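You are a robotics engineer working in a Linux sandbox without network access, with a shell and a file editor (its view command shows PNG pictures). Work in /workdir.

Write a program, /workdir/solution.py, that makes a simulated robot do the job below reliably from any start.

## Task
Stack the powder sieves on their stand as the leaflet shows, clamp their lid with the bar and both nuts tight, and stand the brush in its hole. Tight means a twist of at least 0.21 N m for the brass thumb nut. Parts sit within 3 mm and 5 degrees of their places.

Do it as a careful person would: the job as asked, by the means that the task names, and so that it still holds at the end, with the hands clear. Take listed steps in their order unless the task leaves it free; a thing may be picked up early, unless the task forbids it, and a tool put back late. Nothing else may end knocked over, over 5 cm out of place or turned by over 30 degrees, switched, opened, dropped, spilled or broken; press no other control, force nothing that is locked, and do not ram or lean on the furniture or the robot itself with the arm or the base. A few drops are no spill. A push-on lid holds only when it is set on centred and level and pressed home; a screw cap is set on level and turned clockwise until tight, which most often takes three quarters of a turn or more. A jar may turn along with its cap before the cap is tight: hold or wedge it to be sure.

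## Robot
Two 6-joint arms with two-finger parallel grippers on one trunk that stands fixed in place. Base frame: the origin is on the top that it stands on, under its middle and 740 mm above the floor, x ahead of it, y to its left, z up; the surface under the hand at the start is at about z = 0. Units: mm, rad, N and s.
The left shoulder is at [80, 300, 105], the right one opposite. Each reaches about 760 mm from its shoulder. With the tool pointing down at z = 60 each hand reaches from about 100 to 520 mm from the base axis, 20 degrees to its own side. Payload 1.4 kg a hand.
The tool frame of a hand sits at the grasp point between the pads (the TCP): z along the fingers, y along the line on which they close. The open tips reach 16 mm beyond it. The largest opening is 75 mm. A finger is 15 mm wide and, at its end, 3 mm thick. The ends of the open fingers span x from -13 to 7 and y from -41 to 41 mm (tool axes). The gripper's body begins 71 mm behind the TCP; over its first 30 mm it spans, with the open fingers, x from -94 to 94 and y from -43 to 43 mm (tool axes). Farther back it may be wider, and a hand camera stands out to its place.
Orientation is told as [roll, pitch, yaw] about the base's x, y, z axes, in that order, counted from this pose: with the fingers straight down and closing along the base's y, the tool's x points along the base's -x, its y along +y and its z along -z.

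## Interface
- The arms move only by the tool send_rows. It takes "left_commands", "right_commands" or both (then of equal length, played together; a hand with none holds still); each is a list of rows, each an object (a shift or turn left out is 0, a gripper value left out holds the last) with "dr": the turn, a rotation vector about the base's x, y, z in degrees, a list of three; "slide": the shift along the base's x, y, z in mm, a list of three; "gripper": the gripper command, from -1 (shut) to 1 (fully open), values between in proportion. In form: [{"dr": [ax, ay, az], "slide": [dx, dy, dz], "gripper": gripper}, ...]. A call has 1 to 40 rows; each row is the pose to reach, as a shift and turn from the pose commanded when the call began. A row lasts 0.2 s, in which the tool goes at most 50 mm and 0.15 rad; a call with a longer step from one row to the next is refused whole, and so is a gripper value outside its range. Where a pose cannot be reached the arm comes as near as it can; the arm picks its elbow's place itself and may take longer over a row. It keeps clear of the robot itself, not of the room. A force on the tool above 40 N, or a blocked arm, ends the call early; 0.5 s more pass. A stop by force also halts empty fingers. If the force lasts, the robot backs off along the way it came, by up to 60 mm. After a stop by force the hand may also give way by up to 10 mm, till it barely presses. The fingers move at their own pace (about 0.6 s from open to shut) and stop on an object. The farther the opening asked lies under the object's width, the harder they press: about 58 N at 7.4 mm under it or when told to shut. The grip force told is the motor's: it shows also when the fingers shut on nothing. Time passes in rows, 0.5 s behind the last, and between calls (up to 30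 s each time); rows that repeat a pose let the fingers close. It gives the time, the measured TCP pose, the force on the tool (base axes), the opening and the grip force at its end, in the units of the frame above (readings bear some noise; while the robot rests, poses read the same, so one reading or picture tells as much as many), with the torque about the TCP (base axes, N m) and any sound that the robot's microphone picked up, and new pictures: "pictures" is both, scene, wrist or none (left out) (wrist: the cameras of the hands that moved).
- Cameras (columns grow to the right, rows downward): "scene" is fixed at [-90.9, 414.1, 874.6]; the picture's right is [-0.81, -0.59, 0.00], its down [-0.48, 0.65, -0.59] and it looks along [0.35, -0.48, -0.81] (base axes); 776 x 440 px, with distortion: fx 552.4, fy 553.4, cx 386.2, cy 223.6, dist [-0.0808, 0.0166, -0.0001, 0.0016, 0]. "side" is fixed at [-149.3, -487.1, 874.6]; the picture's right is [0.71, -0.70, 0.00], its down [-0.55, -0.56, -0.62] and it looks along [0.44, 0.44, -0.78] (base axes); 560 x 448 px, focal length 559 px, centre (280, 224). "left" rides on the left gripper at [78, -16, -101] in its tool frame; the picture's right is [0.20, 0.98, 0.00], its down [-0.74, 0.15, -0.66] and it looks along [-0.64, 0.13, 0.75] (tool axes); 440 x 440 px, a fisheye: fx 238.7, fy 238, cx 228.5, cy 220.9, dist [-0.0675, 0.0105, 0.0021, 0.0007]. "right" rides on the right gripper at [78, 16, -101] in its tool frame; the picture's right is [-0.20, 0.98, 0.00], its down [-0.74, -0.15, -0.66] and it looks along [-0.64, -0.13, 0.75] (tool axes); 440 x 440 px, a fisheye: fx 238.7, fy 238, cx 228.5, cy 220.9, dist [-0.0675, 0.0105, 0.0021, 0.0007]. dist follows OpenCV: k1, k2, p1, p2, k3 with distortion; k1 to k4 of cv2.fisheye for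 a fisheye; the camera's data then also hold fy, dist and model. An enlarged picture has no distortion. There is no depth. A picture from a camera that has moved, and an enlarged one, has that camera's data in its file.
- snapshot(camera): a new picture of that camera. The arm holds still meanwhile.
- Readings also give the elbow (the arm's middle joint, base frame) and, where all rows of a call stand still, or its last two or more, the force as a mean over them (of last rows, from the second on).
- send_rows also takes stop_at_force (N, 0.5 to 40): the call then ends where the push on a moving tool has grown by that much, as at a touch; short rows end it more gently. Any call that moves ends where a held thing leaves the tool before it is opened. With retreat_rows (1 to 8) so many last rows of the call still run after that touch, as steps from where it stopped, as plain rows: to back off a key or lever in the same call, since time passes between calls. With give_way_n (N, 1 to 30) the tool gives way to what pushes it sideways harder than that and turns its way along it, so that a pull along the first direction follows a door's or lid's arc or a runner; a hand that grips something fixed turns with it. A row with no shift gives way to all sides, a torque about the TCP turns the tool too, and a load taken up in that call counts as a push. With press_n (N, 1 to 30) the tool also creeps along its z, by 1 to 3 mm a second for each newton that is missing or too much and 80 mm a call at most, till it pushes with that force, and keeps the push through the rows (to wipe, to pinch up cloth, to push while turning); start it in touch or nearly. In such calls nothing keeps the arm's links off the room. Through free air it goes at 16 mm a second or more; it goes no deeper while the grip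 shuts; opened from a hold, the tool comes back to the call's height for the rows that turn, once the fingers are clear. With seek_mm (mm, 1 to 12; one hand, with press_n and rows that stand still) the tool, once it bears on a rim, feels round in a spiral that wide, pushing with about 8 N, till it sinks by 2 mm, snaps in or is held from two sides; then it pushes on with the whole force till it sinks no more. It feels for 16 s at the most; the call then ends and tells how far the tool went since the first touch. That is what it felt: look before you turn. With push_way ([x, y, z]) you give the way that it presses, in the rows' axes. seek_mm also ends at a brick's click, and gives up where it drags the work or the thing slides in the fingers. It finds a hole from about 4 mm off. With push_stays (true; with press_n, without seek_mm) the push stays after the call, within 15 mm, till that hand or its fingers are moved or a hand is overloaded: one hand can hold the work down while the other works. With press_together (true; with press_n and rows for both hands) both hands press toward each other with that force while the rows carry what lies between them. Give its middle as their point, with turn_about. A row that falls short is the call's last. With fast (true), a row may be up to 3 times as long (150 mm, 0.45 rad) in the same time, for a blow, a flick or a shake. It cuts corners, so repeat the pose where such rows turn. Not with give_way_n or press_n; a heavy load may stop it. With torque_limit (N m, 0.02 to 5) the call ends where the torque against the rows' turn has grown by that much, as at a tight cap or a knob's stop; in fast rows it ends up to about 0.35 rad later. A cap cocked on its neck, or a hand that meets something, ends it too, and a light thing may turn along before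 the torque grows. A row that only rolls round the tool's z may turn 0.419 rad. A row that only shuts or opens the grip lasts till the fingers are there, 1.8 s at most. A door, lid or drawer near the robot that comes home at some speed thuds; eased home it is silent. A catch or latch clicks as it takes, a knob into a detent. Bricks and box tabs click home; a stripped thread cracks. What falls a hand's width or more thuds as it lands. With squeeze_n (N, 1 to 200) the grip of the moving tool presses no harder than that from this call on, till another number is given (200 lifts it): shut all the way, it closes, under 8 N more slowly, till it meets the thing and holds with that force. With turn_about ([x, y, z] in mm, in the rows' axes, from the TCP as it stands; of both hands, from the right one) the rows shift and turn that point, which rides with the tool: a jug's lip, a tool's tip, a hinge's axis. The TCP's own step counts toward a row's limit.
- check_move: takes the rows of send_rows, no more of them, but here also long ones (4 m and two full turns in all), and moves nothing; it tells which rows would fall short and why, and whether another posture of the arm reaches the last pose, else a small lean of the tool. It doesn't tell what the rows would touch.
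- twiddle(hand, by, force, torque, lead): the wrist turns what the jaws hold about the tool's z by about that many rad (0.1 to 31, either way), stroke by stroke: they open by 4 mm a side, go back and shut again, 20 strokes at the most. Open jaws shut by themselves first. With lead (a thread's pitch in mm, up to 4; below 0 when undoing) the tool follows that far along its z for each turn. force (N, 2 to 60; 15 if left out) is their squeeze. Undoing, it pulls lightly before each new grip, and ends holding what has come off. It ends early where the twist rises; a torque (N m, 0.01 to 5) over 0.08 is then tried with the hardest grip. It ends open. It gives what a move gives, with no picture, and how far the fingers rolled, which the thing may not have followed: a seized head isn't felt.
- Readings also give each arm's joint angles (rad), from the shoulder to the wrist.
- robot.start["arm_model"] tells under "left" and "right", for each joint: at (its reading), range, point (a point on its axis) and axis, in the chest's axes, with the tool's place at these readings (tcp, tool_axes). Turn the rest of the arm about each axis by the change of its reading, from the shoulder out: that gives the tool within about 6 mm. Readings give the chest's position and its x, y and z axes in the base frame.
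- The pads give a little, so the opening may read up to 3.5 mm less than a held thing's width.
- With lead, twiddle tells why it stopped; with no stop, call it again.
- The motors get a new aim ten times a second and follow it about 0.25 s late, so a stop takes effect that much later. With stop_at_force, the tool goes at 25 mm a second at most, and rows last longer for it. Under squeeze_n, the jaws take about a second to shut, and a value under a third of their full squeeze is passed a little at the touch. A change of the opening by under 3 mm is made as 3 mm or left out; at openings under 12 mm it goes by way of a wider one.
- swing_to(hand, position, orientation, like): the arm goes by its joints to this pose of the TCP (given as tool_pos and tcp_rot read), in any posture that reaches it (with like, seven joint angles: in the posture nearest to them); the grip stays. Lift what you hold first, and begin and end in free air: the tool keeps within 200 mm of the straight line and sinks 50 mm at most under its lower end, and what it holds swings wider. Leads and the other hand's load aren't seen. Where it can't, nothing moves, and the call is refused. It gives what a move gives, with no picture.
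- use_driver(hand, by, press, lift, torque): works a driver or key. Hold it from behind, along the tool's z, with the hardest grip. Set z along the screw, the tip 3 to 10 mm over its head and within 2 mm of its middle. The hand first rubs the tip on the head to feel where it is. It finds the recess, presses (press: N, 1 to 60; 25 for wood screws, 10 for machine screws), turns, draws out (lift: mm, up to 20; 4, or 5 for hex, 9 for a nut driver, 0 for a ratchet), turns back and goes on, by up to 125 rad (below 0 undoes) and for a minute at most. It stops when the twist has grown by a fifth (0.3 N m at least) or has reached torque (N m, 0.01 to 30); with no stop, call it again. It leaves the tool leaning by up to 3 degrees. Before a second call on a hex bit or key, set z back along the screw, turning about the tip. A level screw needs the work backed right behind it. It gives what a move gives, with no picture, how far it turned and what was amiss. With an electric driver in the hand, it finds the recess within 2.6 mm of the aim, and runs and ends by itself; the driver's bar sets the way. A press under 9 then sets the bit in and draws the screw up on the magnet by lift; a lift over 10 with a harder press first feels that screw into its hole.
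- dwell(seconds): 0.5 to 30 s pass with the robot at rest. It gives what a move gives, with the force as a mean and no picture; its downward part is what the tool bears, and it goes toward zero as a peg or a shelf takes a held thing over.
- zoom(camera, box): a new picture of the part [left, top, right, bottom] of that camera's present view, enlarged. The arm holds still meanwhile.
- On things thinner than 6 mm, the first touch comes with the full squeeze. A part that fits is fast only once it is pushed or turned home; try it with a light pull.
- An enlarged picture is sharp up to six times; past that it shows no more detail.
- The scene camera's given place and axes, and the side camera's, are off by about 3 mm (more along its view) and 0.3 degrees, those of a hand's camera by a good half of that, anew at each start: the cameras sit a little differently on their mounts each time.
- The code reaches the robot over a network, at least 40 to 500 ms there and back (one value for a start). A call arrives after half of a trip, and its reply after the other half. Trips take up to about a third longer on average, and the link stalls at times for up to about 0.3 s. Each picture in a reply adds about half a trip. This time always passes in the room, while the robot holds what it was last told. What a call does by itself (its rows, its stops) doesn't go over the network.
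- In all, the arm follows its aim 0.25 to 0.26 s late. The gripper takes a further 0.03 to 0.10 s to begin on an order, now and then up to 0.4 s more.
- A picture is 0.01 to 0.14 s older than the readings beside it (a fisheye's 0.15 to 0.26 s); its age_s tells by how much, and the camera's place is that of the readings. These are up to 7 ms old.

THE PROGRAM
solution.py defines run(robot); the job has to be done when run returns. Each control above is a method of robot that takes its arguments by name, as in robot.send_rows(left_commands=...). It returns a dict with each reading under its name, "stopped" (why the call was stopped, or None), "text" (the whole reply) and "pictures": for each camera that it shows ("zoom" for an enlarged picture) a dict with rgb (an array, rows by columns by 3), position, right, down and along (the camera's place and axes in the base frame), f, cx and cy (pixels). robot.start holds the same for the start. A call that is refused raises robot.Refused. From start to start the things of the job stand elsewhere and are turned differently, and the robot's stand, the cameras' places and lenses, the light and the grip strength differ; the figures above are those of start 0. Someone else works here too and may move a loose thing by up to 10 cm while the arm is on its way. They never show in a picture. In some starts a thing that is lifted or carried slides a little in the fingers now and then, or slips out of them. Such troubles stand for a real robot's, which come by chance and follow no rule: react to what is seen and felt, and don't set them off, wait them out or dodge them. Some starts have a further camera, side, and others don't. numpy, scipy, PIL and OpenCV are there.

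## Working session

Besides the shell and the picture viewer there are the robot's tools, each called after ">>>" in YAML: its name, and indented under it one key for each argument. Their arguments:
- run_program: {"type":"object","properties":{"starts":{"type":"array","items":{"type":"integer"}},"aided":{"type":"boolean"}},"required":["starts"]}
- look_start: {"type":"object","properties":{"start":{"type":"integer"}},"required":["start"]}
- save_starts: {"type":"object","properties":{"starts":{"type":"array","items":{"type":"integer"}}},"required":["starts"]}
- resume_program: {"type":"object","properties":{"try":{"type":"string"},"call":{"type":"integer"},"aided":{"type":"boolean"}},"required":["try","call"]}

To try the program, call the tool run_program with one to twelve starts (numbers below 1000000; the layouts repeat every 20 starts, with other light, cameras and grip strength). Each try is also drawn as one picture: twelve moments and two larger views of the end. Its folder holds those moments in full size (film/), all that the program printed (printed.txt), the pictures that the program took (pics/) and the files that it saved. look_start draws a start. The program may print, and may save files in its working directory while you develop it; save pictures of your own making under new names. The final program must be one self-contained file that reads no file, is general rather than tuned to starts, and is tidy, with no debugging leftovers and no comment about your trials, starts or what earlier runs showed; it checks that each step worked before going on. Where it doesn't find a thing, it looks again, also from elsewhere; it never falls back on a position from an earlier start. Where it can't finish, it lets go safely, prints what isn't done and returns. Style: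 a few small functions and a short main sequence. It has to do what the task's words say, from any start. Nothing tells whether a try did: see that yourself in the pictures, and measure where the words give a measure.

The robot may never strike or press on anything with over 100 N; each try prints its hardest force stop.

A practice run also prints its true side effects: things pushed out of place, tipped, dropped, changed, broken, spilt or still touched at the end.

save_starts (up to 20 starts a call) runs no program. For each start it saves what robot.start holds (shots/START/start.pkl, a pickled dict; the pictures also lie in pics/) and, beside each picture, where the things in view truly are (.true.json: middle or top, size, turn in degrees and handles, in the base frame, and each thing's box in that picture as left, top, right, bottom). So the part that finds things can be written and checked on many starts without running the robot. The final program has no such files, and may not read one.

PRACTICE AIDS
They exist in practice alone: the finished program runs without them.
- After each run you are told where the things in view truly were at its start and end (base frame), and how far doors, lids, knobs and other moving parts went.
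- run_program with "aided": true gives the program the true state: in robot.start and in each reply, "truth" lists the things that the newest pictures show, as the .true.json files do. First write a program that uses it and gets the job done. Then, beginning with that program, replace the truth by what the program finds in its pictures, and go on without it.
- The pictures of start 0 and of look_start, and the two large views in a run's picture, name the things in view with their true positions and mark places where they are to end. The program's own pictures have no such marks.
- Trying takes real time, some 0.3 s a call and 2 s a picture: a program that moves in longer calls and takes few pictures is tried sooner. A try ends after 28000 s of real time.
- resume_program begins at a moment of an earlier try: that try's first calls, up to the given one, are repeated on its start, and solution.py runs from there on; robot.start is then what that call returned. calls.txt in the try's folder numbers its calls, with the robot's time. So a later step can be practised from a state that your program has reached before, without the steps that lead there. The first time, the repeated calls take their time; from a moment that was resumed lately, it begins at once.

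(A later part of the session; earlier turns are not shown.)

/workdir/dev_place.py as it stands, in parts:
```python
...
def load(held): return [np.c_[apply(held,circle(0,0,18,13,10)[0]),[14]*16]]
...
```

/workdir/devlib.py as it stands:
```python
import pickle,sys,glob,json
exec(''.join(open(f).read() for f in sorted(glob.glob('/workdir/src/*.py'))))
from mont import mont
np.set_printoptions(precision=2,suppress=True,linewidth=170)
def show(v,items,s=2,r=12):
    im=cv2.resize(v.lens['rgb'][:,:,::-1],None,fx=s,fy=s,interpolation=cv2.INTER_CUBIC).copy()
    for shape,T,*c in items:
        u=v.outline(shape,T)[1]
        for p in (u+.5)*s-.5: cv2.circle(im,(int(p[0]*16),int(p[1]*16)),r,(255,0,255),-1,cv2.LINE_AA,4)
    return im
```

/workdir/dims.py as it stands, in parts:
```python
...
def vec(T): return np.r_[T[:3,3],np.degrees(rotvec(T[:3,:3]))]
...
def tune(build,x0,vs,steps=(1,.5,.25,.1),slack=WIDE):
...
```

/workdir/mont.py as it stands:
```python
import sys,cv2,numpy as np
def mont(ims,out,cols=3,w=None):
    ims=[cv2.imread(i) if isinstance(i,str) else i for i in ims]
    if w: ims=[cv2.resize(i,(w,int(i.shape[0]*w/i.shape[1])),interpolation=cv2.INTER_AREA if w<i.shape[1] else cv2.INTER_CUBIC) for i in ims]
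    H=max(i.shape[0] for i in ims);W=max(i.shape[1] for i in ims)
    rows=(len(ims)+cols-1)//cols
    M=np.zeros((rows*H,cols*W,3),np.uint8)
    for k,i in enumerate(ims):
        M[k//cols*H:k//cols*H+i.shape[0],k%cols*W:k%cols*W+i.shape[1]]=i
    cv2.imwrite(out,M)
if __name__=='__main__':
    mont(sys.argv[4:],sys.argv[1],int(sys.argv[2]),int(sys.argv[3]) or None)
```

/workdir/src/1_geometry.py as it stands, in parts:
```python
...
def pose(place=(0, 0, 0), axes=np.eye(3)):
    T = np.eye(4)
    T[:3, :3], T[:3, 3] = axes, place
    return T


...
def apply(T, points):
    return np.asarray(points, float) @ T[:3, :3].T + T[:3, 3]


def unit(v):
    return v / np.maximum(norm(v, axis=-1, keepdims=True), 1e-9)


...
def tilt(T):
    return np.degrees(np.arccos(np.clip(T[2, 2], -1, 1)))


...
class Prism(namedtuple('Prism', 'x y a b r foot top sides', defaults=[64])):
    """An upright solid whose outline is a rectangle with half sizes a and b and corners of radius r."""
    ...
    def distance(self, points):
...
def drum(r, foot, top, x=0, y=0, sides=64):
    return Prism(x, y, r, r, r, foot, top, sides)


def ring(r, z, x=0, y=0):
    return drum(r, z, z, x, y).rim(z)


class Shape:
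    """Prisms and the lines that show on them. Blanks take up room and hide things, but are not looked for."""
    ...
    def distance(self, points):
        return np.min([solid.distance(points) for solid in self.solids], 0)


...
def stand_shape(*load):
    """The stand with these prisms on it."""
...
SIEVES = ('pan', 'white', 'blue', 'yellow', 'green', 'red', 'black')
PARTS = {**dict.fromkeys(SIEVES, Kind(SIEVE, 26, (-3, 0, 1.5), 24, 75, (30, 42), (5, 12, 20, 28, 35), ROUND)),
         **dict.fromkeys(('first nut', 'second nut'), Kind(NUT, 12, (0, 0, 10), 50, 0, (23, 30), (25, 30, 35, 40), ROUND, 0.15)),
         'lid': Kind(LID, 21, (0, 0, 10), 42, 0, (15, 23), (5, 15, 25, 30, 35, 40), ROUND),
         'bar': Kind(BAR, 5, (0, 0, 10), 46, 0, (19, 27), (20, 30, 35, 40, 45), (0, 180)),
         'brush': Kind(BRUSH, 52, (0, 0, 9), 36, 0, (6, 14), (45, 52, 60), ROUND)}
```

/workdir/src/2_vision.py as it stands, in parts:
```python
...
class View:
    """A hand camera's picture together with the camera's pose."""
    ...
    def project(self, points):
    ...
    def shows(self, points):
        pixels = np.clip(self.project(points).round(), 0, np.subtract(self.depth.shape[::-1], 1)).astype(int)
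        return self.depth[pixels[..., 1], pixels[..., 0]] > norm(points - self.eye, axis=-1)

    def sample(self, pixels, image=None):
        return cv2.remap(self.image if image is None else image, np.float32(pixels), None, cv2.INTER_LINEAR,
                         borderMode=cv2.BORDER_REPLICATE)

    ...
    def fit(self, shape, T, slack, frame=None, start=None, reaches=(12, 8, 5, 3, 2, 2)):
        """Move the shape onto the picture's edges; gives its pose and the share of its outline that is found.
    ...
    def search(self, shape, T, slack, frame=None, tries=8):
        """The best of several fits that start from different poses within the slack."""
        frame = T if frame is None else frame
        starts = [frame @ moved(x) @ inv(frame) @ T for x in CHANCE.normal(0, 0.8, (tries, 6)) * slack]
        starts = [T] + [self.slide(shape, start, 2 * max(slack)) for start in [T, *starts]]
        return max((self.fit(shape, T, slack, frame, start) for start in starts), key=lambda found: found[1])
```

View /workdir/v/m.jpg

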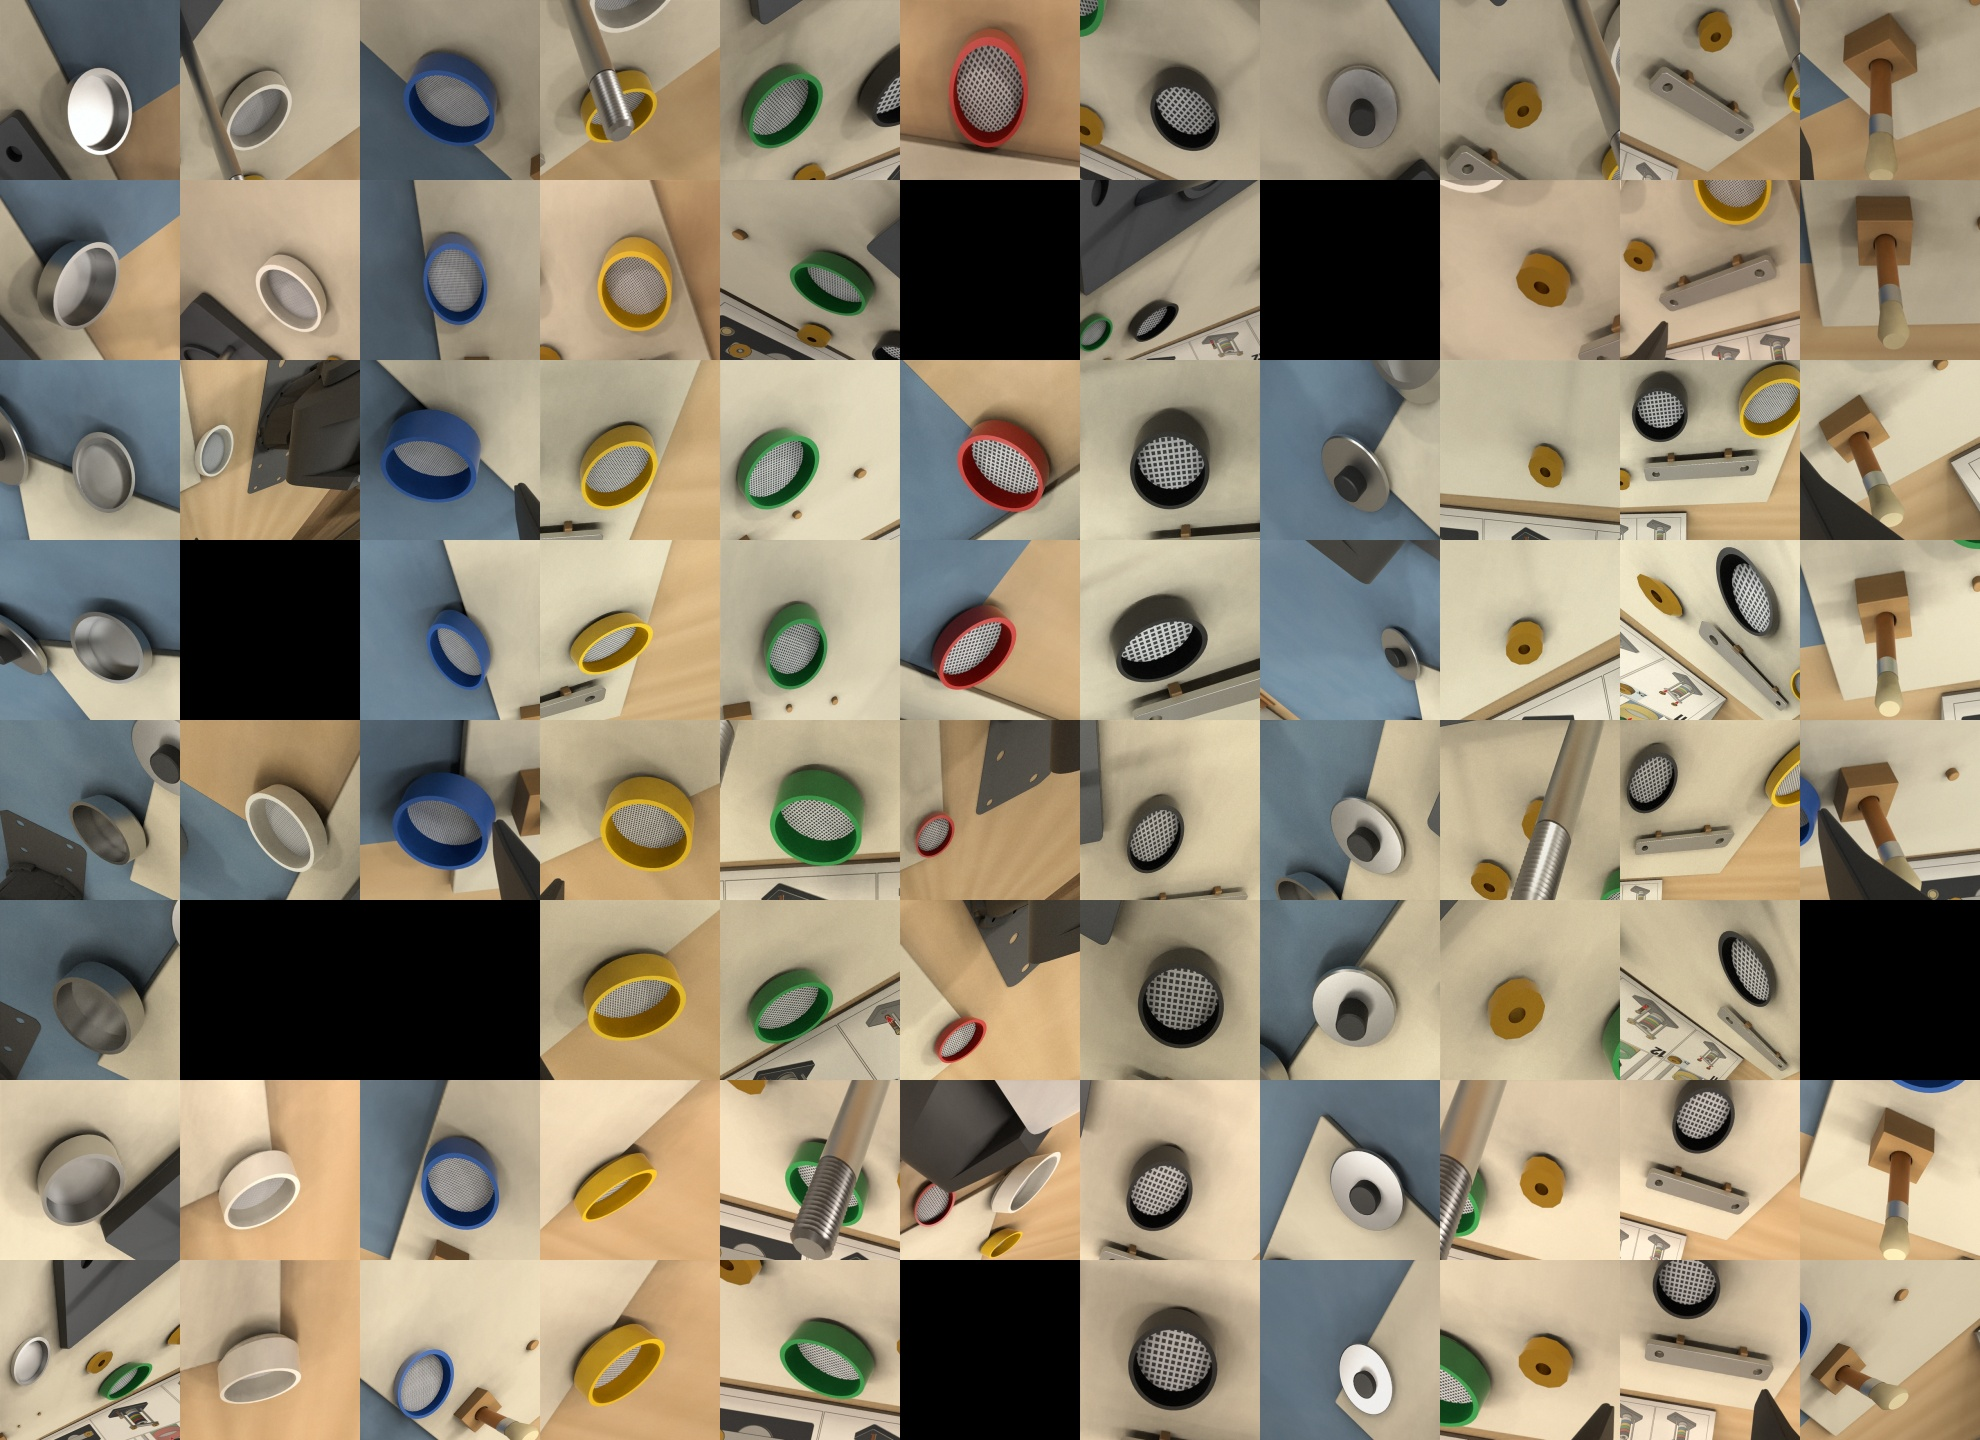

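```bash
cd /workdir && cat > t13.py <<'EOF'
from devlib import *
import sys
def view(d):
    v=View(d[2],d[3]); v.depth=d[4].astype(np.float32); return v
bs=np.array([(x,y,12) for x in range(-75,220,15) for y in range(-315,290,15)],float)
out={}
for f in sys.argv[1:]:
    S,things,DATA=pickle.load(open(f+'/data.pkl','rb')); white={}; ws=[]
    for d in DATA:
        v=view(d)
        if d[0]=='wide':
            p=bs[v.shows(bs)&(stand_shape().distance(bs+Z*10)>15)]
            if len(p)>30:
                c=v.sample(v.project(p)[None])[0]; white[d[1]]=np.percentile(c,60,axis=0); ws.append((d[1][0],len(p),white[d[1]].round().tolist()))
            continue
        n=d[0]; k=PARTS[n]; T,s=v.search(k.shape,things[n],(6,6,6,.05,.05,max(k.spin,.05)))
        def col(P,vis=True):
            P=np.array(P); e=apply(inv(T),v.eye); ok=v.shows(apply(T,P))
            if not ok.any(): return np.zeros((1,3))
            return v.sample(v.project(apply(T,P[ok]))[None])[0]/white[d[1]]
        e=unit(apply(inv(T),v.eye)*(1,1,0)); txt=''
        if n in SIEVES:
            rim=col(ring(26.5,26)); P=ring(25,21); wall=col(P[unit(P*(1,1,0))@e<-.3])
            txt='rim %s wall %s wall25 %.2f wall75 %.2f'%(np.median(rim,0),np.median(wall,0),*np.percentile(wall.mean(1),[25,75]))
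        if n=='lid': txt='knob %s plate %s'%(np.median(col(ring(6,25)),0),np.median(col(ring(22,9.6)),0))
        if 'nut' in n: txt='top %s'%np.median(col(ring(9,16)),0)
        if n=='bar': txt='top %s'%np.median(col([(x,0,8) for x in range(-40,41,5)]),0)
        if n=='brush': txt='handle %s'%np.median(col([5.4*e+Z*z for z in range(30,58,2)]),0)
        out.setdefault(n.split()[-1],[]).append('%s %s share %.2f d %s tilt %.0f/%.0f %s'%(f[-6:],d[1][0],s,(T-things[n])[:3,3].round(),tilt(T),tilt(things[n]),txt))
    print(ws)
for n in out:
    print(n); print('\n'.join(out[n]))
EOF
python3 t13.py runs/027_start*; python3 - <<'EOF'
import pickle
s=pickle.load(open('/workdir/shots/0/start.pkl','rb')); print(s['arm_model']['left']['range'])
EOF
```

```text
[('r', 424, [196.0, 183.0, 157.0]), ('r', 352, [178.0, 166.0, 143.0]), ('r', 426, [171.0, 160.0, 138.0]), ('l', 657, [180.0, 161.0, 136.0]), ('r', 415, [180.0, 168.0, 145.0]), ('l', 554, [165.0, 147.0, 124.0]), ('l', 67, [187.0, 167.0, 140.0]), ('r', 331, [172.0, 160.0, 138.0]), ('r', 288, [180.0, 168.0, 145.0]), ('l', 387, [191.0, 171.0, 144.0]), ('r', 547, [173.0, 161.0, 139.0])]
[('r', 265, [237.0, 227.0, 201.0]), ('l', 614, [216.0, 208.0, 179.0]), ('l', 559, [227.0, 218.0, 188.0]), ('r', 369, [228.0, 219.0, 193.0]), ('l', 166, [205.0, 195.0, 168.0]), ('r', 582, [237.0, 228.0, 200.0]), ('l', 399, [204.0, 195.0, 167.0]), ('l', 581, [205.0, 197.0, 169.0]), ('r', 114, [235.0, 226.0, 197.0]), ('l', 458, [213.0, 204.0, 176.0]), ('r', 544, [230.0, 220.0, 192.0]), ('l', 165, [193.0, 184.0, 159.0])]
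[('r', 270, [194.0, 185.0, 161.0]), ('l', 519, [169.0, 156.0, 129.0]), ('l', 212, [180.0, 167.0, 137.0]), ('l', 412, [174.0, 162.0, 133.0]), ('l', 421, [205.0, 191.0, 157.0]), ('l', 419, [167.0, 155.0, 128.0]), ('l', 566, [191.0, 177.0, 146.0])]
[('r', 603, [230.0, 216.0, 185.0]), ('l', 414, [230.0, 211.0, 178.0]), ('r', 109, [236.0, 222.0, 192.0]), ('l', 490, [247.0, 227.0, 193.0]), ('l', 556, [230.0, 211.0, 181.0]), ('r', 484, [237.0, 223.0, 192.0]), ('l', 201, [228.0, 207.0, 175.0]), ('l', 605, [250.0, 230.0, 196.0]), ('r', 233, [243.0, 230.0, 199.0]), ('r', 77, [236.0, 223.0, 193.0]), ('l', 224, [221.0, 202.0, 170.0]), ('r', 296, [248.0, 233.0, 202.0]), ('r', 452, [253.0, 241.0, 210.0]), ('l', 199, [207.0, 188.0, 159.0]), ('r', 503, [202.0, 189.0, 162.0]), ('l', 528, [242.0, 222.0, 189.0])]
white
start0 r share 0.82 d [ 1.  1. -0.] tilt 0/0 rim [1.1  1.12 1.2 ] wall [0.51 0.51 0.52] wall25 0.49 wall75 0.58
start0 l share 0.90 d [-2.  1.  0.] tilt 0/0 rim [1.35 1.41 1.52] wall [0.8  0.81 0.84] wall25 0.72 wall75 0.84
start4 l share 0.91 d [-5.  4.  0.] tilt 16/16 rim [1.1  1.14 1.22] wall [0.7  0.72 0.74] wall25 0.68 wall75 0.73
start6 l share 0.89 d [-1.  2.  1.] tilt 18/18 rim [1.15 1.2  1.32] wall [0.65 0.66 0.68] wall25 0.65 wall75 0.68
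start8 l share 0.85 d [-3.  1.  0.] tilt 27/28 rim [1.12 1.19 1.27] wall [0.73 0.74 0.77] wall25 0.71 wall75 0.76
start8 l share 0.87 d [-2.  2.  1.] tilt 27/28 rim [1.19 1.23 1.29] wall [0.75 0.76 0.79] wall25 0.72 wall75 0.78
yellow
start0 r share 0.64 d [ 1.  1. -0.] tilt 0/0 rim [1.07 0.92 0.24] wall [0.59 0.48 0.02] wall25 0.30 wall75 0.62
start0 l share 0.87 d [-2.  1.  0.] tilt 0/0 rim [1.24 1.07 0.3 ] wall [0.73 0.56 0.02] wall25 0.43 wall75 0.45
start4 l share 0.87 d [-1.  1.  0.] tilt 0/0 rim [1.06 0.92 0.26] wall [0.55 0.41 0.01] wall25 0.31 wall75 0.33
start4 l share 0.90 d [-1. -1. -1.] tilt 0/0 rim [1.07 0.95 0.28] wall [0.56 0.41 0.01] wall25 0.32 wall75 0.34
start6 l share 0.86 d [-4.  5. -0.] tilt 2/0 rim [1.22 1.06 0.26] wall [0.64 0.48 0.01] wall25 0.35 wall75 0.43
start6 l share 0.85 d [-5.  5.  0.] tilt 1/0 rim [1.33 1.19 0.33] wall [0.71 0.52 0.01] wall25 0.39 wall75 0.44
start8 l share 0.85 d [-1.  2.  0.] tilt 21/21 rim [1.1  0.96 0.27] wall [0.65 0.48 0.01] wall25 0.36 wall75 0.40
start8 l share 0.85 d [-1.  1.  2.] tilt 20/21 rim [0.98 0.84 0.17] wall [0.56 0.41 0.01] wall25 0.32 wall75 0.34
black
start0 r share 0.78 d [ 0.  0. -1.] tilt 0/0 rim [0.25 0.25 0.27] wall [0.04 0.04 0.04] wall25 0.03 wall75 0.05
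start0 r share 0.60 d [-6. -4. -6.] tilt 1/0 rim [0.28 0.28 0.3 ] wall [0.03 0.03 0.04] wall25 0.03 wall75 0.04
start4 l share 0.77 d [-1.  1. -0.] tilt 0/0 rim [0.25 0.26 0.28] wall [0.04 0.04 0.05] wall25 0.04 wall75 0.05
start4 l share 0.72 d [-0. -1. -1.] tilt 0/0 rim [0.26 0.27 0.29] wall [0.04 0.04 0.05] wall25 0.04 wall75 0.05
start6 l share 0.74 d [-1.  1.  0.] tilt 0/0 rim [0.36 0.37 0.4 ] wall [0.05 0.05 0.05] wall25 0.04 wall75 0.05
start6 l share 0.75 d [-4.  5. -2.] tilt 1/0 rim [0.3  0.3  0.32] wall [0.04 0.04 0.04] wall25 0.03 wall75 0.04
start8 l share 0.75 d [-1.  1. -1.] tilt 0/0 rim [0.27 0.27 0.3 ] wall [0.03 0.03 0.03] wall25 0.03 wall75 0.03
start8 l share 0.78 d [-1.  1.  0.] tilt 1/0 rim [0.22 0.22 0.23] wall [0.03 0.03 0.03] wall25 0.02 wall75 0.03
bar
start0 r share 0.85 d [ 2.  1. -2.] tilt 1/0 top [0.66 0.66 0.68]
start0 l share 0.83 d [-1.  1. -1.] tilt 0/0 top [0.78 0.78 0.8 ]
start4 l share 0.87 d [-1.  1. -1.] tilt 0/0 top [0.7  0.71 0.74]
start4 l share 0.84 d [-4.  4. -2.] tilt 1/0 top [0.76 0.78 0.82]
start6 l share 0.86 d [ 0.  2. -1.] tilt 1/0 top [0.89 0.9  0.93]
start6 l share 0.81 d [-3.  5. -4.] tilt 2/0 top [0.8  0.82 0.85]
start8 l share 0.85 d [-1.  1. -1.] tilt 1/0 top [0.69 0.69 0.71]
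start8 l share 0.88 d [ 0.  1. -0.] tilt 1/0 top [0.63 0.63 0.65]
nut
start0 r share 0.75 d [ 1.  0. -0.] tilt 0/0 top [0.63 0.48 0.14]
start0 r share 0.68 d [-0. -0. -0.] tilt 1/0 top [0.7  0.53 0.17]
start0 r share 0.72 d [-7. -6. -5.] tilt 1/0 top [0.73 0.56 0.18]
start0 l share 0.76 d [-2.  1. -0.] tilt 0/0 top [0.73 0.55 0.17]
start4 l share 0.81 d [-1.  1. -1.] tilt 0/0 top [0.68 0.53 0.17]
start4 l share 0.79 d [ 1.  4. -1.] tilt 0/0 top [0.68 0.53 0.17]
start4 l share 0.76 d [-0.  4. -0.] tilt 0/0 top [0.69 0.53 0.17]
start4 l share 0.82 d [ 0. -0. -1.] tilt 0/0 top [0.72 0.55 0.18]
start6 l share 0.34 d [18. -5. -9.] tilt 2/0 top [0.82 0.84 0.92]
start6 l share 0.76 d [-1.  2. -1.] tilt 0/0 top [0.84 0.64 0.19]
start6 l share 0.77 d [-1. -3.  1.] tilt 1/0 top [0.84 0.65 0.2 ]
start6 l share 0.77 d [-1. -3.  1.] tilt 1/0 top [0.83 0.64 0.19]
start8 l share 0.79 d [-2.  1. -0.] tilt 1/0 top [0.74 0.57 0.18]
start8 l share 0.78 d [-2.  1. -1.] tilt 0/0 top [0.67 0.51 0.16]
start8 l share 0.73 d [-0.  1. -0.] tilt 0/0 top [0.65 0.5  0.16]
start8 l share 0.58 d [-1.  3.  1.] tilt 1/0 top [0.63 0.48 0.16]
blue
start0 r share 0.79 d [-8. -6. -1.] tilt 1/0 rim [0.24 0.43 0.87] wall [0.04 0.16 0.41] wall25 0.20 wall75 0.21
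start0 r share 0.82 d [-9. -3. -2.] tilt 1/0 rim [0.29 0.49 0.97] wall [0.06 0.18 0.45] wall25 0.21 wall75 0.27
start4 r share 0.76 d [-7. -7. -3.] tilt 20/21 rim [0.2  0.34 0.66] wall [0.05 0.15 0.36] wall25 0.16 wall75 0.19
start4 r share 0.85 d [-3. -5. -1.] tilt 20/21 rim [0.23 0.41 0.8 ] wall [0.06 0.18 0.42] wall25 0.19 wall75 0.23
start6 r share 0.81 d [ 0. -2.  2.] tilt 24/25 rim [0.25 0.43 0.84] wall [0.07 0.2  0.46] wall25 0.18 wall75 0.30
start8 r share 0.85 d [-1. -2.  0.] tilt 0/0 rim [0.26 0.44 0.84] wall [0.04 0.13 0.35] wall25 0.17 wall75 0.20
start8 r share 0.80 d [-2. -7. -3.] tilt 1/0 rim [0.31 0.5  0.91] wall [0.05 0.15 0.39] wall25 0.19 wall75 0.23
green
start0 r share 0.79 d [-7. -5. -4.] tilt 1/0 rim [0.3  0.76 0.46] wall [0.05 0.3  0.13] wall25 0.13 wall75 0.18
start0 r share 0.77 d [-0.  1. -1.] tilt 0/0 rim [0.3  0.74 0.44] wall [0.03 0.27 0.09] wall25 0.12 wall75 0.14
start4 r share 0.78 d [-7. -7. -4.] tilt 1/0 rim [0.27 0.67 0.4 ] wall [0.04 0.25 0.11] wall25 0.12 wall75 0.16
start4 r share 0.80 d [-3. -5. -2.] tilt 0/0 rim [0.26 0.64 0.38] wall [0.04 0.25 0.1 ] wall25 0.11 wall75 0.15
start6 l share 0.76 d [-1.  1. -0.] tilt 0/0 rim [0.37 0.98 0.58] wall [0.09 0.44 0.2 ] wall25 0.23 wall75 0.25
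start6 l share 0.77 d [-1. -3. -1.] tilt 1/0 rim [0.33 0.86 0.51] wall [0.05 0.32 0.14] wall25 0.17 wall75 0.18
start8 l share 0.53 d [-1.  1. -2.] tilt 0/0 rim [0.3  0.78 0.47] wall [0.31 0.34 0.3 ] wall25 0.18 wall75 0.45
start8 l share 0.78 d [ 0.  1. -2.] tilt 0/0 rim [0.26 0.69 0.4 ] wall [0.05 0.27 0.12] wall25 0.14 wall75 0.15
brush
start0 r share 0.43 d [-22.   5.  14.] tilt 1/0 handle [0.6  0.39 0.21]
start0 r share 0.32 d [ 5. -2. -3.] tilt 3/0 handle [0.6  0.49 0.39]
start4 r share 0.33 d [ 2. -6.  0.] tilt 2/0 handle [0.45 0.31 0.18]
start4 r share 0.42 d [-17.  -2.  14.] tilt 4/0 handle [0.47 0.31 0.17]
start6 r share 0.45 d [-12.  -9.  12.] tilt 2/0 handle [0.55 0.37 0.21]
start8 r share 0.43 d [-20.  -8.  19.] tilt 1/0 handle [0.5  0.33 0.19]
start8 r share 0.48 d [-15.  -9.  14.] tilt 1/0 handle [0.42 0.27 0.15]
pan
start0 r share 0.69 d [-1.  1.  1.] tilt 25/26 rim [1.41 1.48 1.66] wall [0.47 0.49 0.54] wall25 0.36 wall75 0.60
start0 r share 0.84 d [-3. -0. -1.] tilt 25/26 rim [1.01 1.03 1.12] wall [0.45 0.46 0.52] wall25 0.33 wall75 0.56
start4 r share 0.85 d [-0. -1. -0.] tilt 26/26 rim [0.55 0.55 0.59] wall [0.42 0.43 0.47] wall25 0.41 wall75 0.48
start4 r share 0.82 d [-1.  0. -1.] tilt 26/26 rim [0.56 0.58 0.63] wall [0.55 0.57 0.62] wall25 0.38 wall75 0.72
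start6 l share 0.79 d [ 0. -3.  3.] tilt 18/18 rim [0.58 0.57 0.59] wall [0.38 0.4  0.44] wall25 0.34 wall75 0.43
start6 l share 0.77 d [ 1. -3.  3.] tilt 18/18 rim [0.46 0.46 0.48] wall [0.38 0.4  0.44] wall25 0.35 wall75 0.45
start8 r share 0.79 d [-1. -2. -0.] tilt 0/0 rim [0.68 0.69 0.73] wall [0.32 0.32 0.33] wall25 0.31 wall75 0.48
start8 r share 0.81 d [-2. -3. -1.] tilt 0/0 rim [0.73 0.75 0.81] wall [0.4  0.41 0.45] wall25 0.35 wall75 0.49
red
start0 l share 0.80 d [-1. -1.  3.] tilt 0/0 rim [1.04 0.41 0.43] wall [0.51 0.07 0.05] wall25 0.20 wall75 0.23
start4 l share 0.86 d [-0. -1.  0.] tilt 0/0 rim [0.88 0.36 0.38] wall [0.38 0.05 0.03] wall25 0.14 wall75 0.17
start4 r share 0.84 d [-1. -1. -1.] tilt 0/0 rim [0.87 0.34 0.36] wall [0.33 0.04 0.03] wall25 0.12 wall75 0.15
start6 l share 0.81 d [-4.  4.  1.] tilt 1/0 rim [0.97 0.44 0.47] wall [0.4  0.05 0.03] wall25 0.15 wall75 0.18
start6 l share 0.84 d [-5.  5.  1.] tilt 1/0 rim [1.27 0.54 0.56] wall [0.51 0.06 0.04] wall25 0.20 wall75 0.22
start8 l share 0.66 d [-0.  0. -1.] tilt 16/16 rim [0.83 0.5  0.54] wall [0.28 0.03 0.02] wall25 0.10 wall75 0.13
lid
start0 r share 0.69 d [-3. -0. -1.] tilt 1/0 knob [0.29 0.3  0.33] plate [0.7  0.72 0.78]
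start4 r share 0.68 d [-6. -7. -2.] tilt 23/23 knob [0.2  0.21 0.23] plate [0.46 0.45 0.45]
start4 r share 0.66 d [ 3. -5. -8.] tilt 23/23 knob [0.23 0.24 0.27] plate [0.52 0.51 0.51]
start6 l share 0.73 d [-0. -3.  1.] tilt 0/0 knob [0.4  0.42 0.47] plate [0.97 1.   1.12]
start6 l share 0.72 d [ 0. -2.  2.] tilt 1/0 knob [0.34 0.36 0.4 ] plate [0.86 0.91 1.01]
start8 r share 0.72 d [-1. -0.  0.] tilt 0/0 knob [0.32 0.33 0.36] plate [0.78 0.8  0.88]
start8 r share 0.83 d [-3. -5. -8.] tilt 1/0 knob [0.33 0.34 0.37] plate [0.97 1.02 1.17]
[[-2.58309, 3.01942], [-1.53589, 2.05949], [0.0, 0.0], [0.03491, 3.05433], [-1.53589, 1.53589], [0.03491, 3.10669], [-2.05949, 2.05949]]
```

```bash
cd /workdir && cat dims.py; cat > t14.py <<'EOF'
from devlib import *
import sys
def view(d):
    v=View(d[2],d[3]); v.depth=d[4].astype(np.float32); return v
B=Shape([drum(5.4,0,61),drum(5.7,61,72)],[ring(5.5,97)],[Prism(0,0,16,16,0,0,22),drum(7,72,97)],step=1.5)
L=Shape([drum(28,6,9.6),drum(10,7,25.3)],blanks=[drum(23.5,0,6)])
ims=[]
for n,sh in(('brush',B),('lid',L)):
  for f in sorted(glob.glob('runs/027_start*')):
    S,things,DATA=pickle.load(open(f+'/data.pkl','rb'))
    for d in DATA:
        if d[0]==n:
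            v=view(d); T,s=v.search(sh,things[n],(5,5,3,.05,.05,.05)); print(n,s,(T-things[n])[:3,3]); ims.append(show(v,[(sh,T)],1,6))
ims=[cv2.resize(i,(440,440)) for i in ims]; ims+=[ims[0]*0]*(-len(ims)%5)
cv2.imwrite('v/m.jpg',np.vstack([np.hstack(ims[k:k+5]) for k in range(0,len(ims),5)]))
EOF
python3 t14.py
```

```text
from devlib import *
def vec(T): return np.r_[T[:3,3],np.degrees(rotvec(T[:3,:3]))]
def views(*pats):
    out=[]
    for f in sorted(sum([glob.glob('/workdir/runs/'+p) for p in pats],[])):
        tag,lens,cam,Ts=pickle.load(open(f,'rb')); out.append([View(lens,cam),Ts[0] if Ts else None])
    return out
WIDE=(20,20,20,.2,.2,.2)
def tune(build,x0,vs,steps=(1,.5,.25,.1),slack=WIDE):
    x=np.array(x0,float)
    def score(x,upd=False):
        sh=build(*x); tot=0
        for v in vs:
            T,s=v[0].fit(sh,v[1],slack,reaches=(8,5,3,2) if upd else (4,2,2)); tot+=s
            if upd: v[1]=T
        return tot/len(vs)
    for st in steps:
        best=score(x,True)
        for rep in range(3):
            ch=False
            for i in range(len(x)):
                for d in (st,-st):
                    y=x.copy(); y[i]+=d; s=score(y)
                    if s>best+1e-4: best,x,ch=s,y,True; break
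            if not ch: break
    print(x,'%.3f'%score(x,True)); return x
brush 0.4702295324859278 [-9.78 -4.3   3.63]
brush 0.4757385128943996 [-12.46  -4.01   3.95]
brush 0.5537827271910385 [-14.1   -3.28  12.34]
brush 0.5186755411373786 [ 6.27 -3.42 -0.87]
brush 0.6555853370431579 [-10.2   -8.3   10.43]
brush 0.4948593621156869 [-0.18 -1.66 -0.85]
brush 0.5936599971852203 [-5.25 -7.77  5.04]
lid 0.701072334054808 [-2.48 -0.18 -1.09]
lid 0.713921889421625 [-6.22 -7.58 -2.86]
lid 0.6666855898407517 [ 0.22 -1.95 -1.88]
lid 0.7501616421972557 [-0.47 -3.58  0.62]
lid 0.7438425584529793 [ 0.45 -2.46  1.72]
lid 0.7363850400435414 [-1.26 -0.36 -0.01]
lid 0.802509419246441 [-2.52 -5.07 -8.25]
```

View /workdir/v/m.jpg

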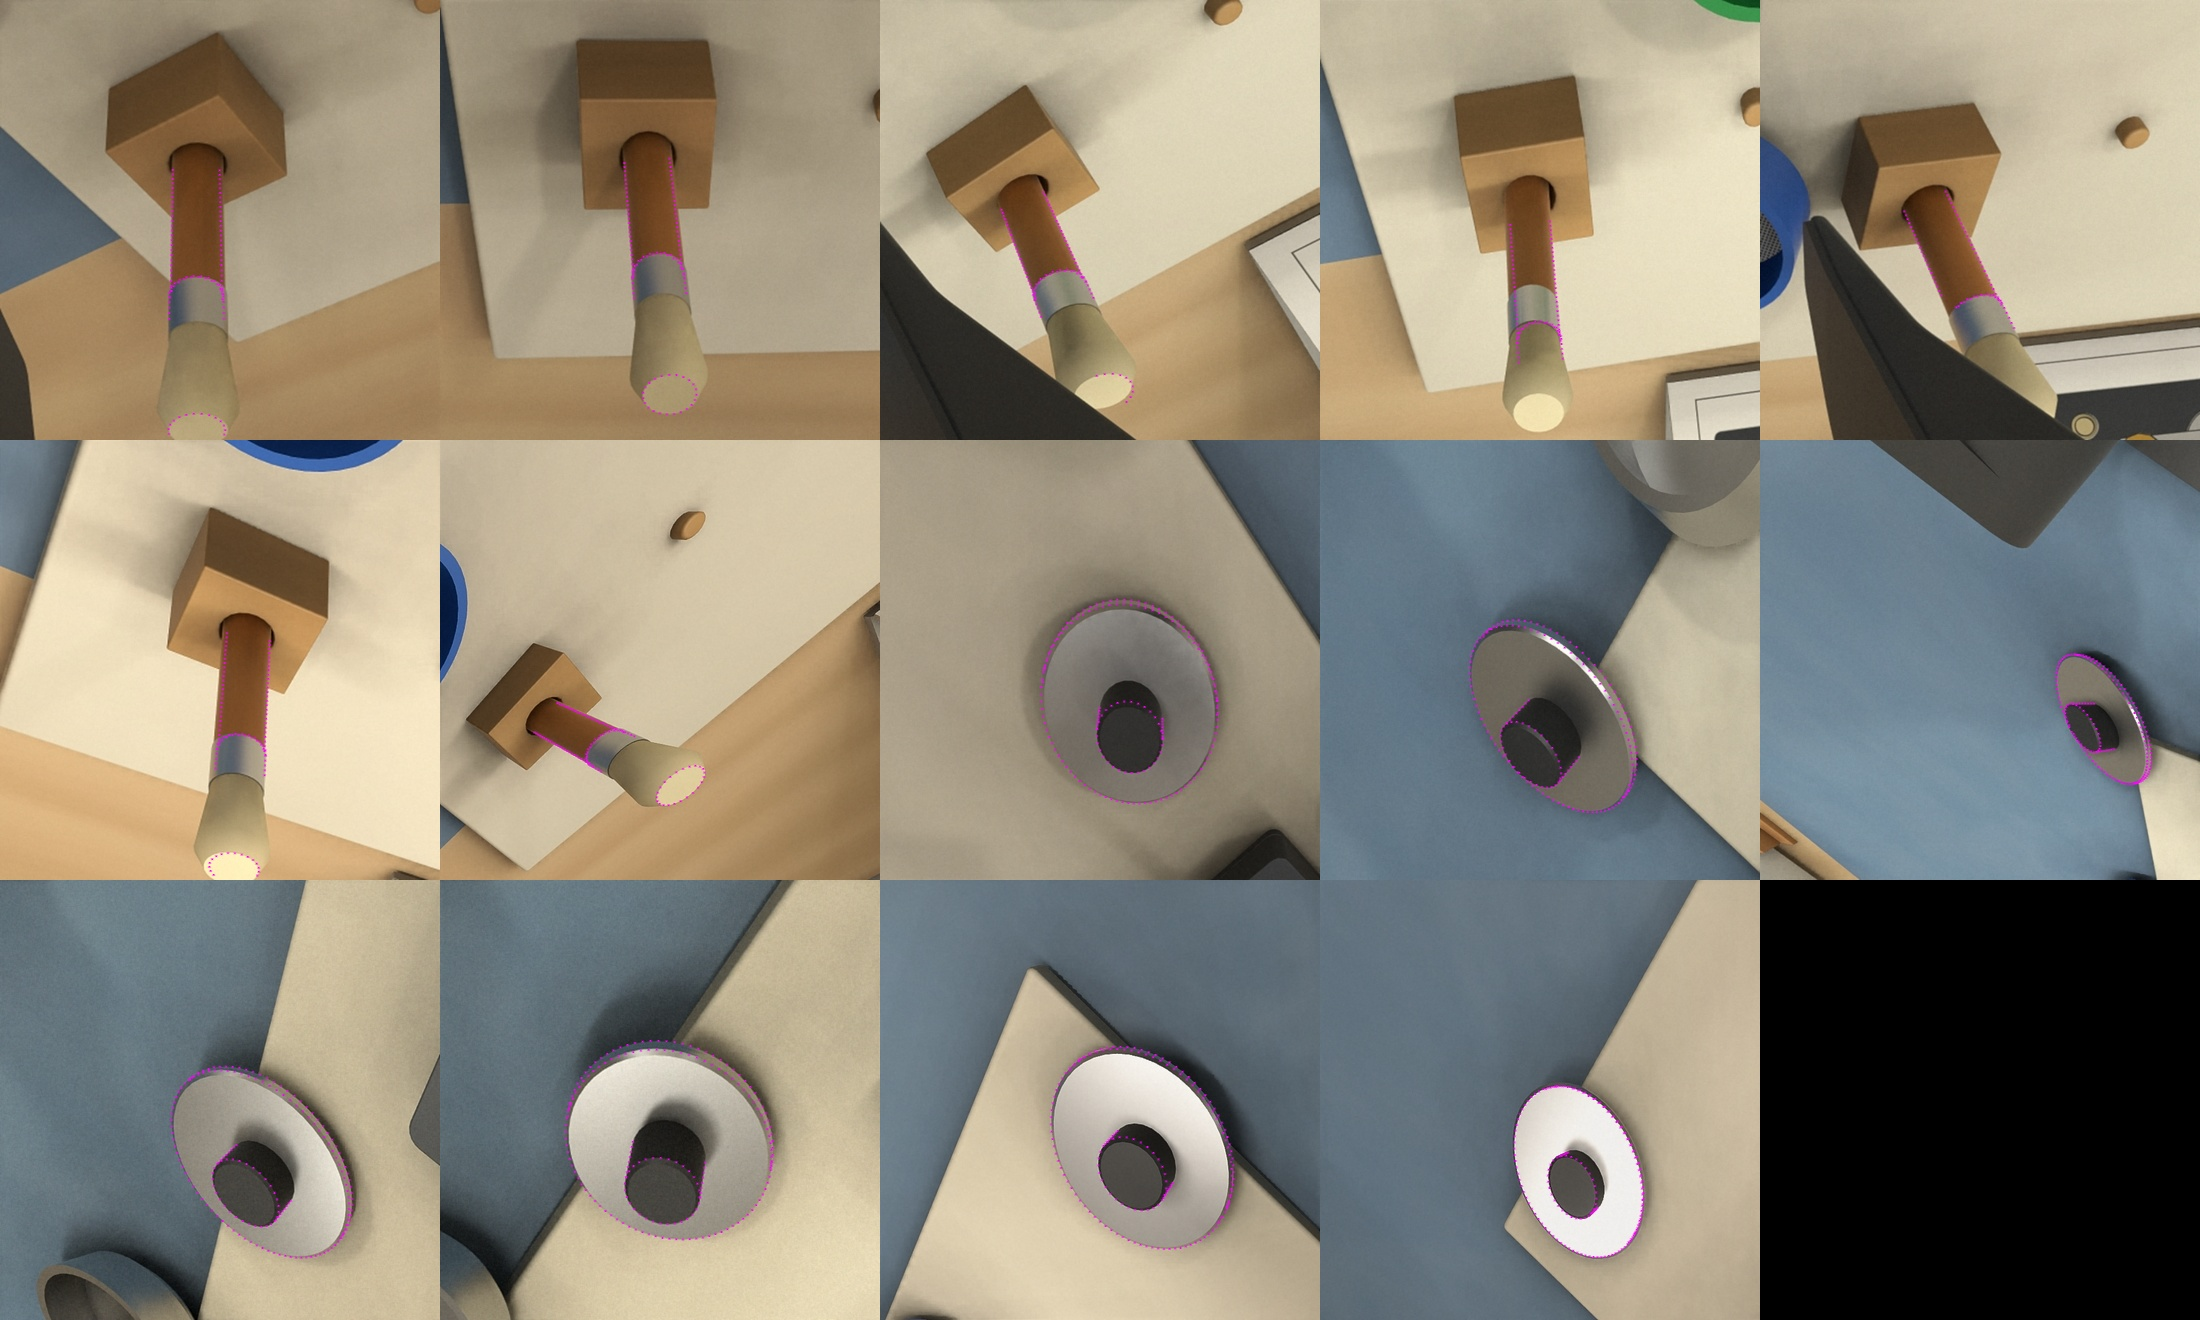

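```bash
cd /workdir && cat > t14.py <<'EOF'
from dims import *
import sys
def view(d):
    v=View(d[2],d[3]); v.depth=d[4].astype(np.float32); return v
def B(r,z0,z1,rf,rt,a,h): return Shape([drum(r,h,z0),drum(rf,z0,z1)],[ring(rt,97)],[drum(rf-.3,z1,97)],step=1.5)
def K(a,h,r): return Shape([Prism(0,0,a,a,.01,0,h)],[ring(r,h)],[drum(6,0,97)])
def L(r,z0,z1,rt,rk,zk,zf): return Shape([drum(r,z0,z1),drum(rk,zf,zk)],[ring(rt,10)],blanks=[drum(23.5,0,6),drum(rt-.2,6,10)])
V={'brush':[],'lid':[]}
for f in sorted(glob.glob('runs/027_start*')):
    S,things,DATA=pickle.load(open(f+'/data.pkl','rb'))
    for d in DATA:
        if d[0] in V: V[d[0]].append([view(d),things[d[0]]])
kv=[[v,v.search(K(16,22,7),pose((140,-283,12)),(5,5,3,.02,.02,.02))[0]] for v,T in V['brush']]
x=tune(K,[16,22,7],kv,slack=(5,5,3,.02,.02,.02))
for v,T in kv: print(vec(T))
# brush anchored on block
bv=[[v,T] for v,T in kv]
def Bt(r,z0,z1,rf,rt): return B(r,z0,z1,rf,rt,16,22)
best=None
for z0 in(58,62,66):
  for w in (8,10,12):
    sc=np.mean([v.fit(Bt(6,z0,z0+w,6.2,5.5),T,(.3,.3,.2,.04,.04,.01))[1] for v,T in kv]); print(z0,w,sc)
    if best is None or sc>best[0]: best=sc,z0,z0+w
y=tune(Bt,[6,best[1],best[2],6.2,5.5],bv,slack=(.3,.3,.2,.04,.04,.01))
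for (v,T),(_,T0) in zip(bv,kv): print(vec(T)-vec(T0))
lv=[[v,v.search(L(28,6,9,27,10,25.5,10),T,(5,5,3,.05,.05,.05))[0]] for v,T in V['lid']]
z=tune(L,[28,6,9,27,10,25.5,10],lv,steps=(.5,.25,.1),slack=(5,5,3,.05,.05,.05))
ims=[show(v,[(Bt(*y),T),(K(*x),T0)],1,6) for (v,T),(_,T0) in zip(bv,kv)]+[show(v,[(L(*z),T)],1,6) for v,T in lv]
ims=[cv2.resize(i,(400,400)) for i in ims]; ims+=[ims[0]*0]*(-len(ims)%5)
cv2.imwrite('v/m.jpg',np.vstack([np.hstack(ims[k:k+5]) for k in range(0,len(ims),5)]))
EOF
python3 t14.py
```

```text
[16.25 22.15  5.5 ] 0.741
[ 137.33 -291.1     5.21   -0.62    0.12    0.09]
[ 135.46 -286.09    3.91   -0.23    0.61   -0.36]
[ 138.37 -290.38    3.45   -0.25   -0.26    0.23]
[ 141.86 -288.41    6.07   -0.34   -0.37   -0.11]
[ 146.17 -282.7     7.44   -0.98   -0.56   -0.03]
[ 144.58 -283.96    5.86   -0.42    0.06   -0.03]
[ 143.48 -289.4     3.89   -1.29   -0.49   -0.31]
58 8 0.4434580459800247
58 10 0.4307165853223363
58 12 0.4695754228104283
62 8 0.4997933426302816
62 10 0.5111440661832125
62 12 0.5461659050179589
66 8 0.4768151316598355
66 10 0.4506217233003227
66 12 0.4511306569216726
[ 6.1  61.65 73.65  6.7   6.25] 0.725
[-1.32  0.07 -0.33  1.31  2.31 -0.03]
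[-0.95 -0.05 -0.3  -0.4   1.51  0.01]
[-0.04  0.2  -0.11  2.8  -2.56  0.08]
[ 0.21  0.21 -0.12  2.75 -3.4   0.02]
[-0.73  0.27 -0.08 -0.57  2.04 -0.05]
[-0.94 -0.03 -0.26 -0.37  1.81 -0.01]
[-0.58  0.14 -0.03  0.22  1.51 -0.03]
[27.9   5.75  8.75 27.    9.9  24.85  9.8 ] 0.755
```

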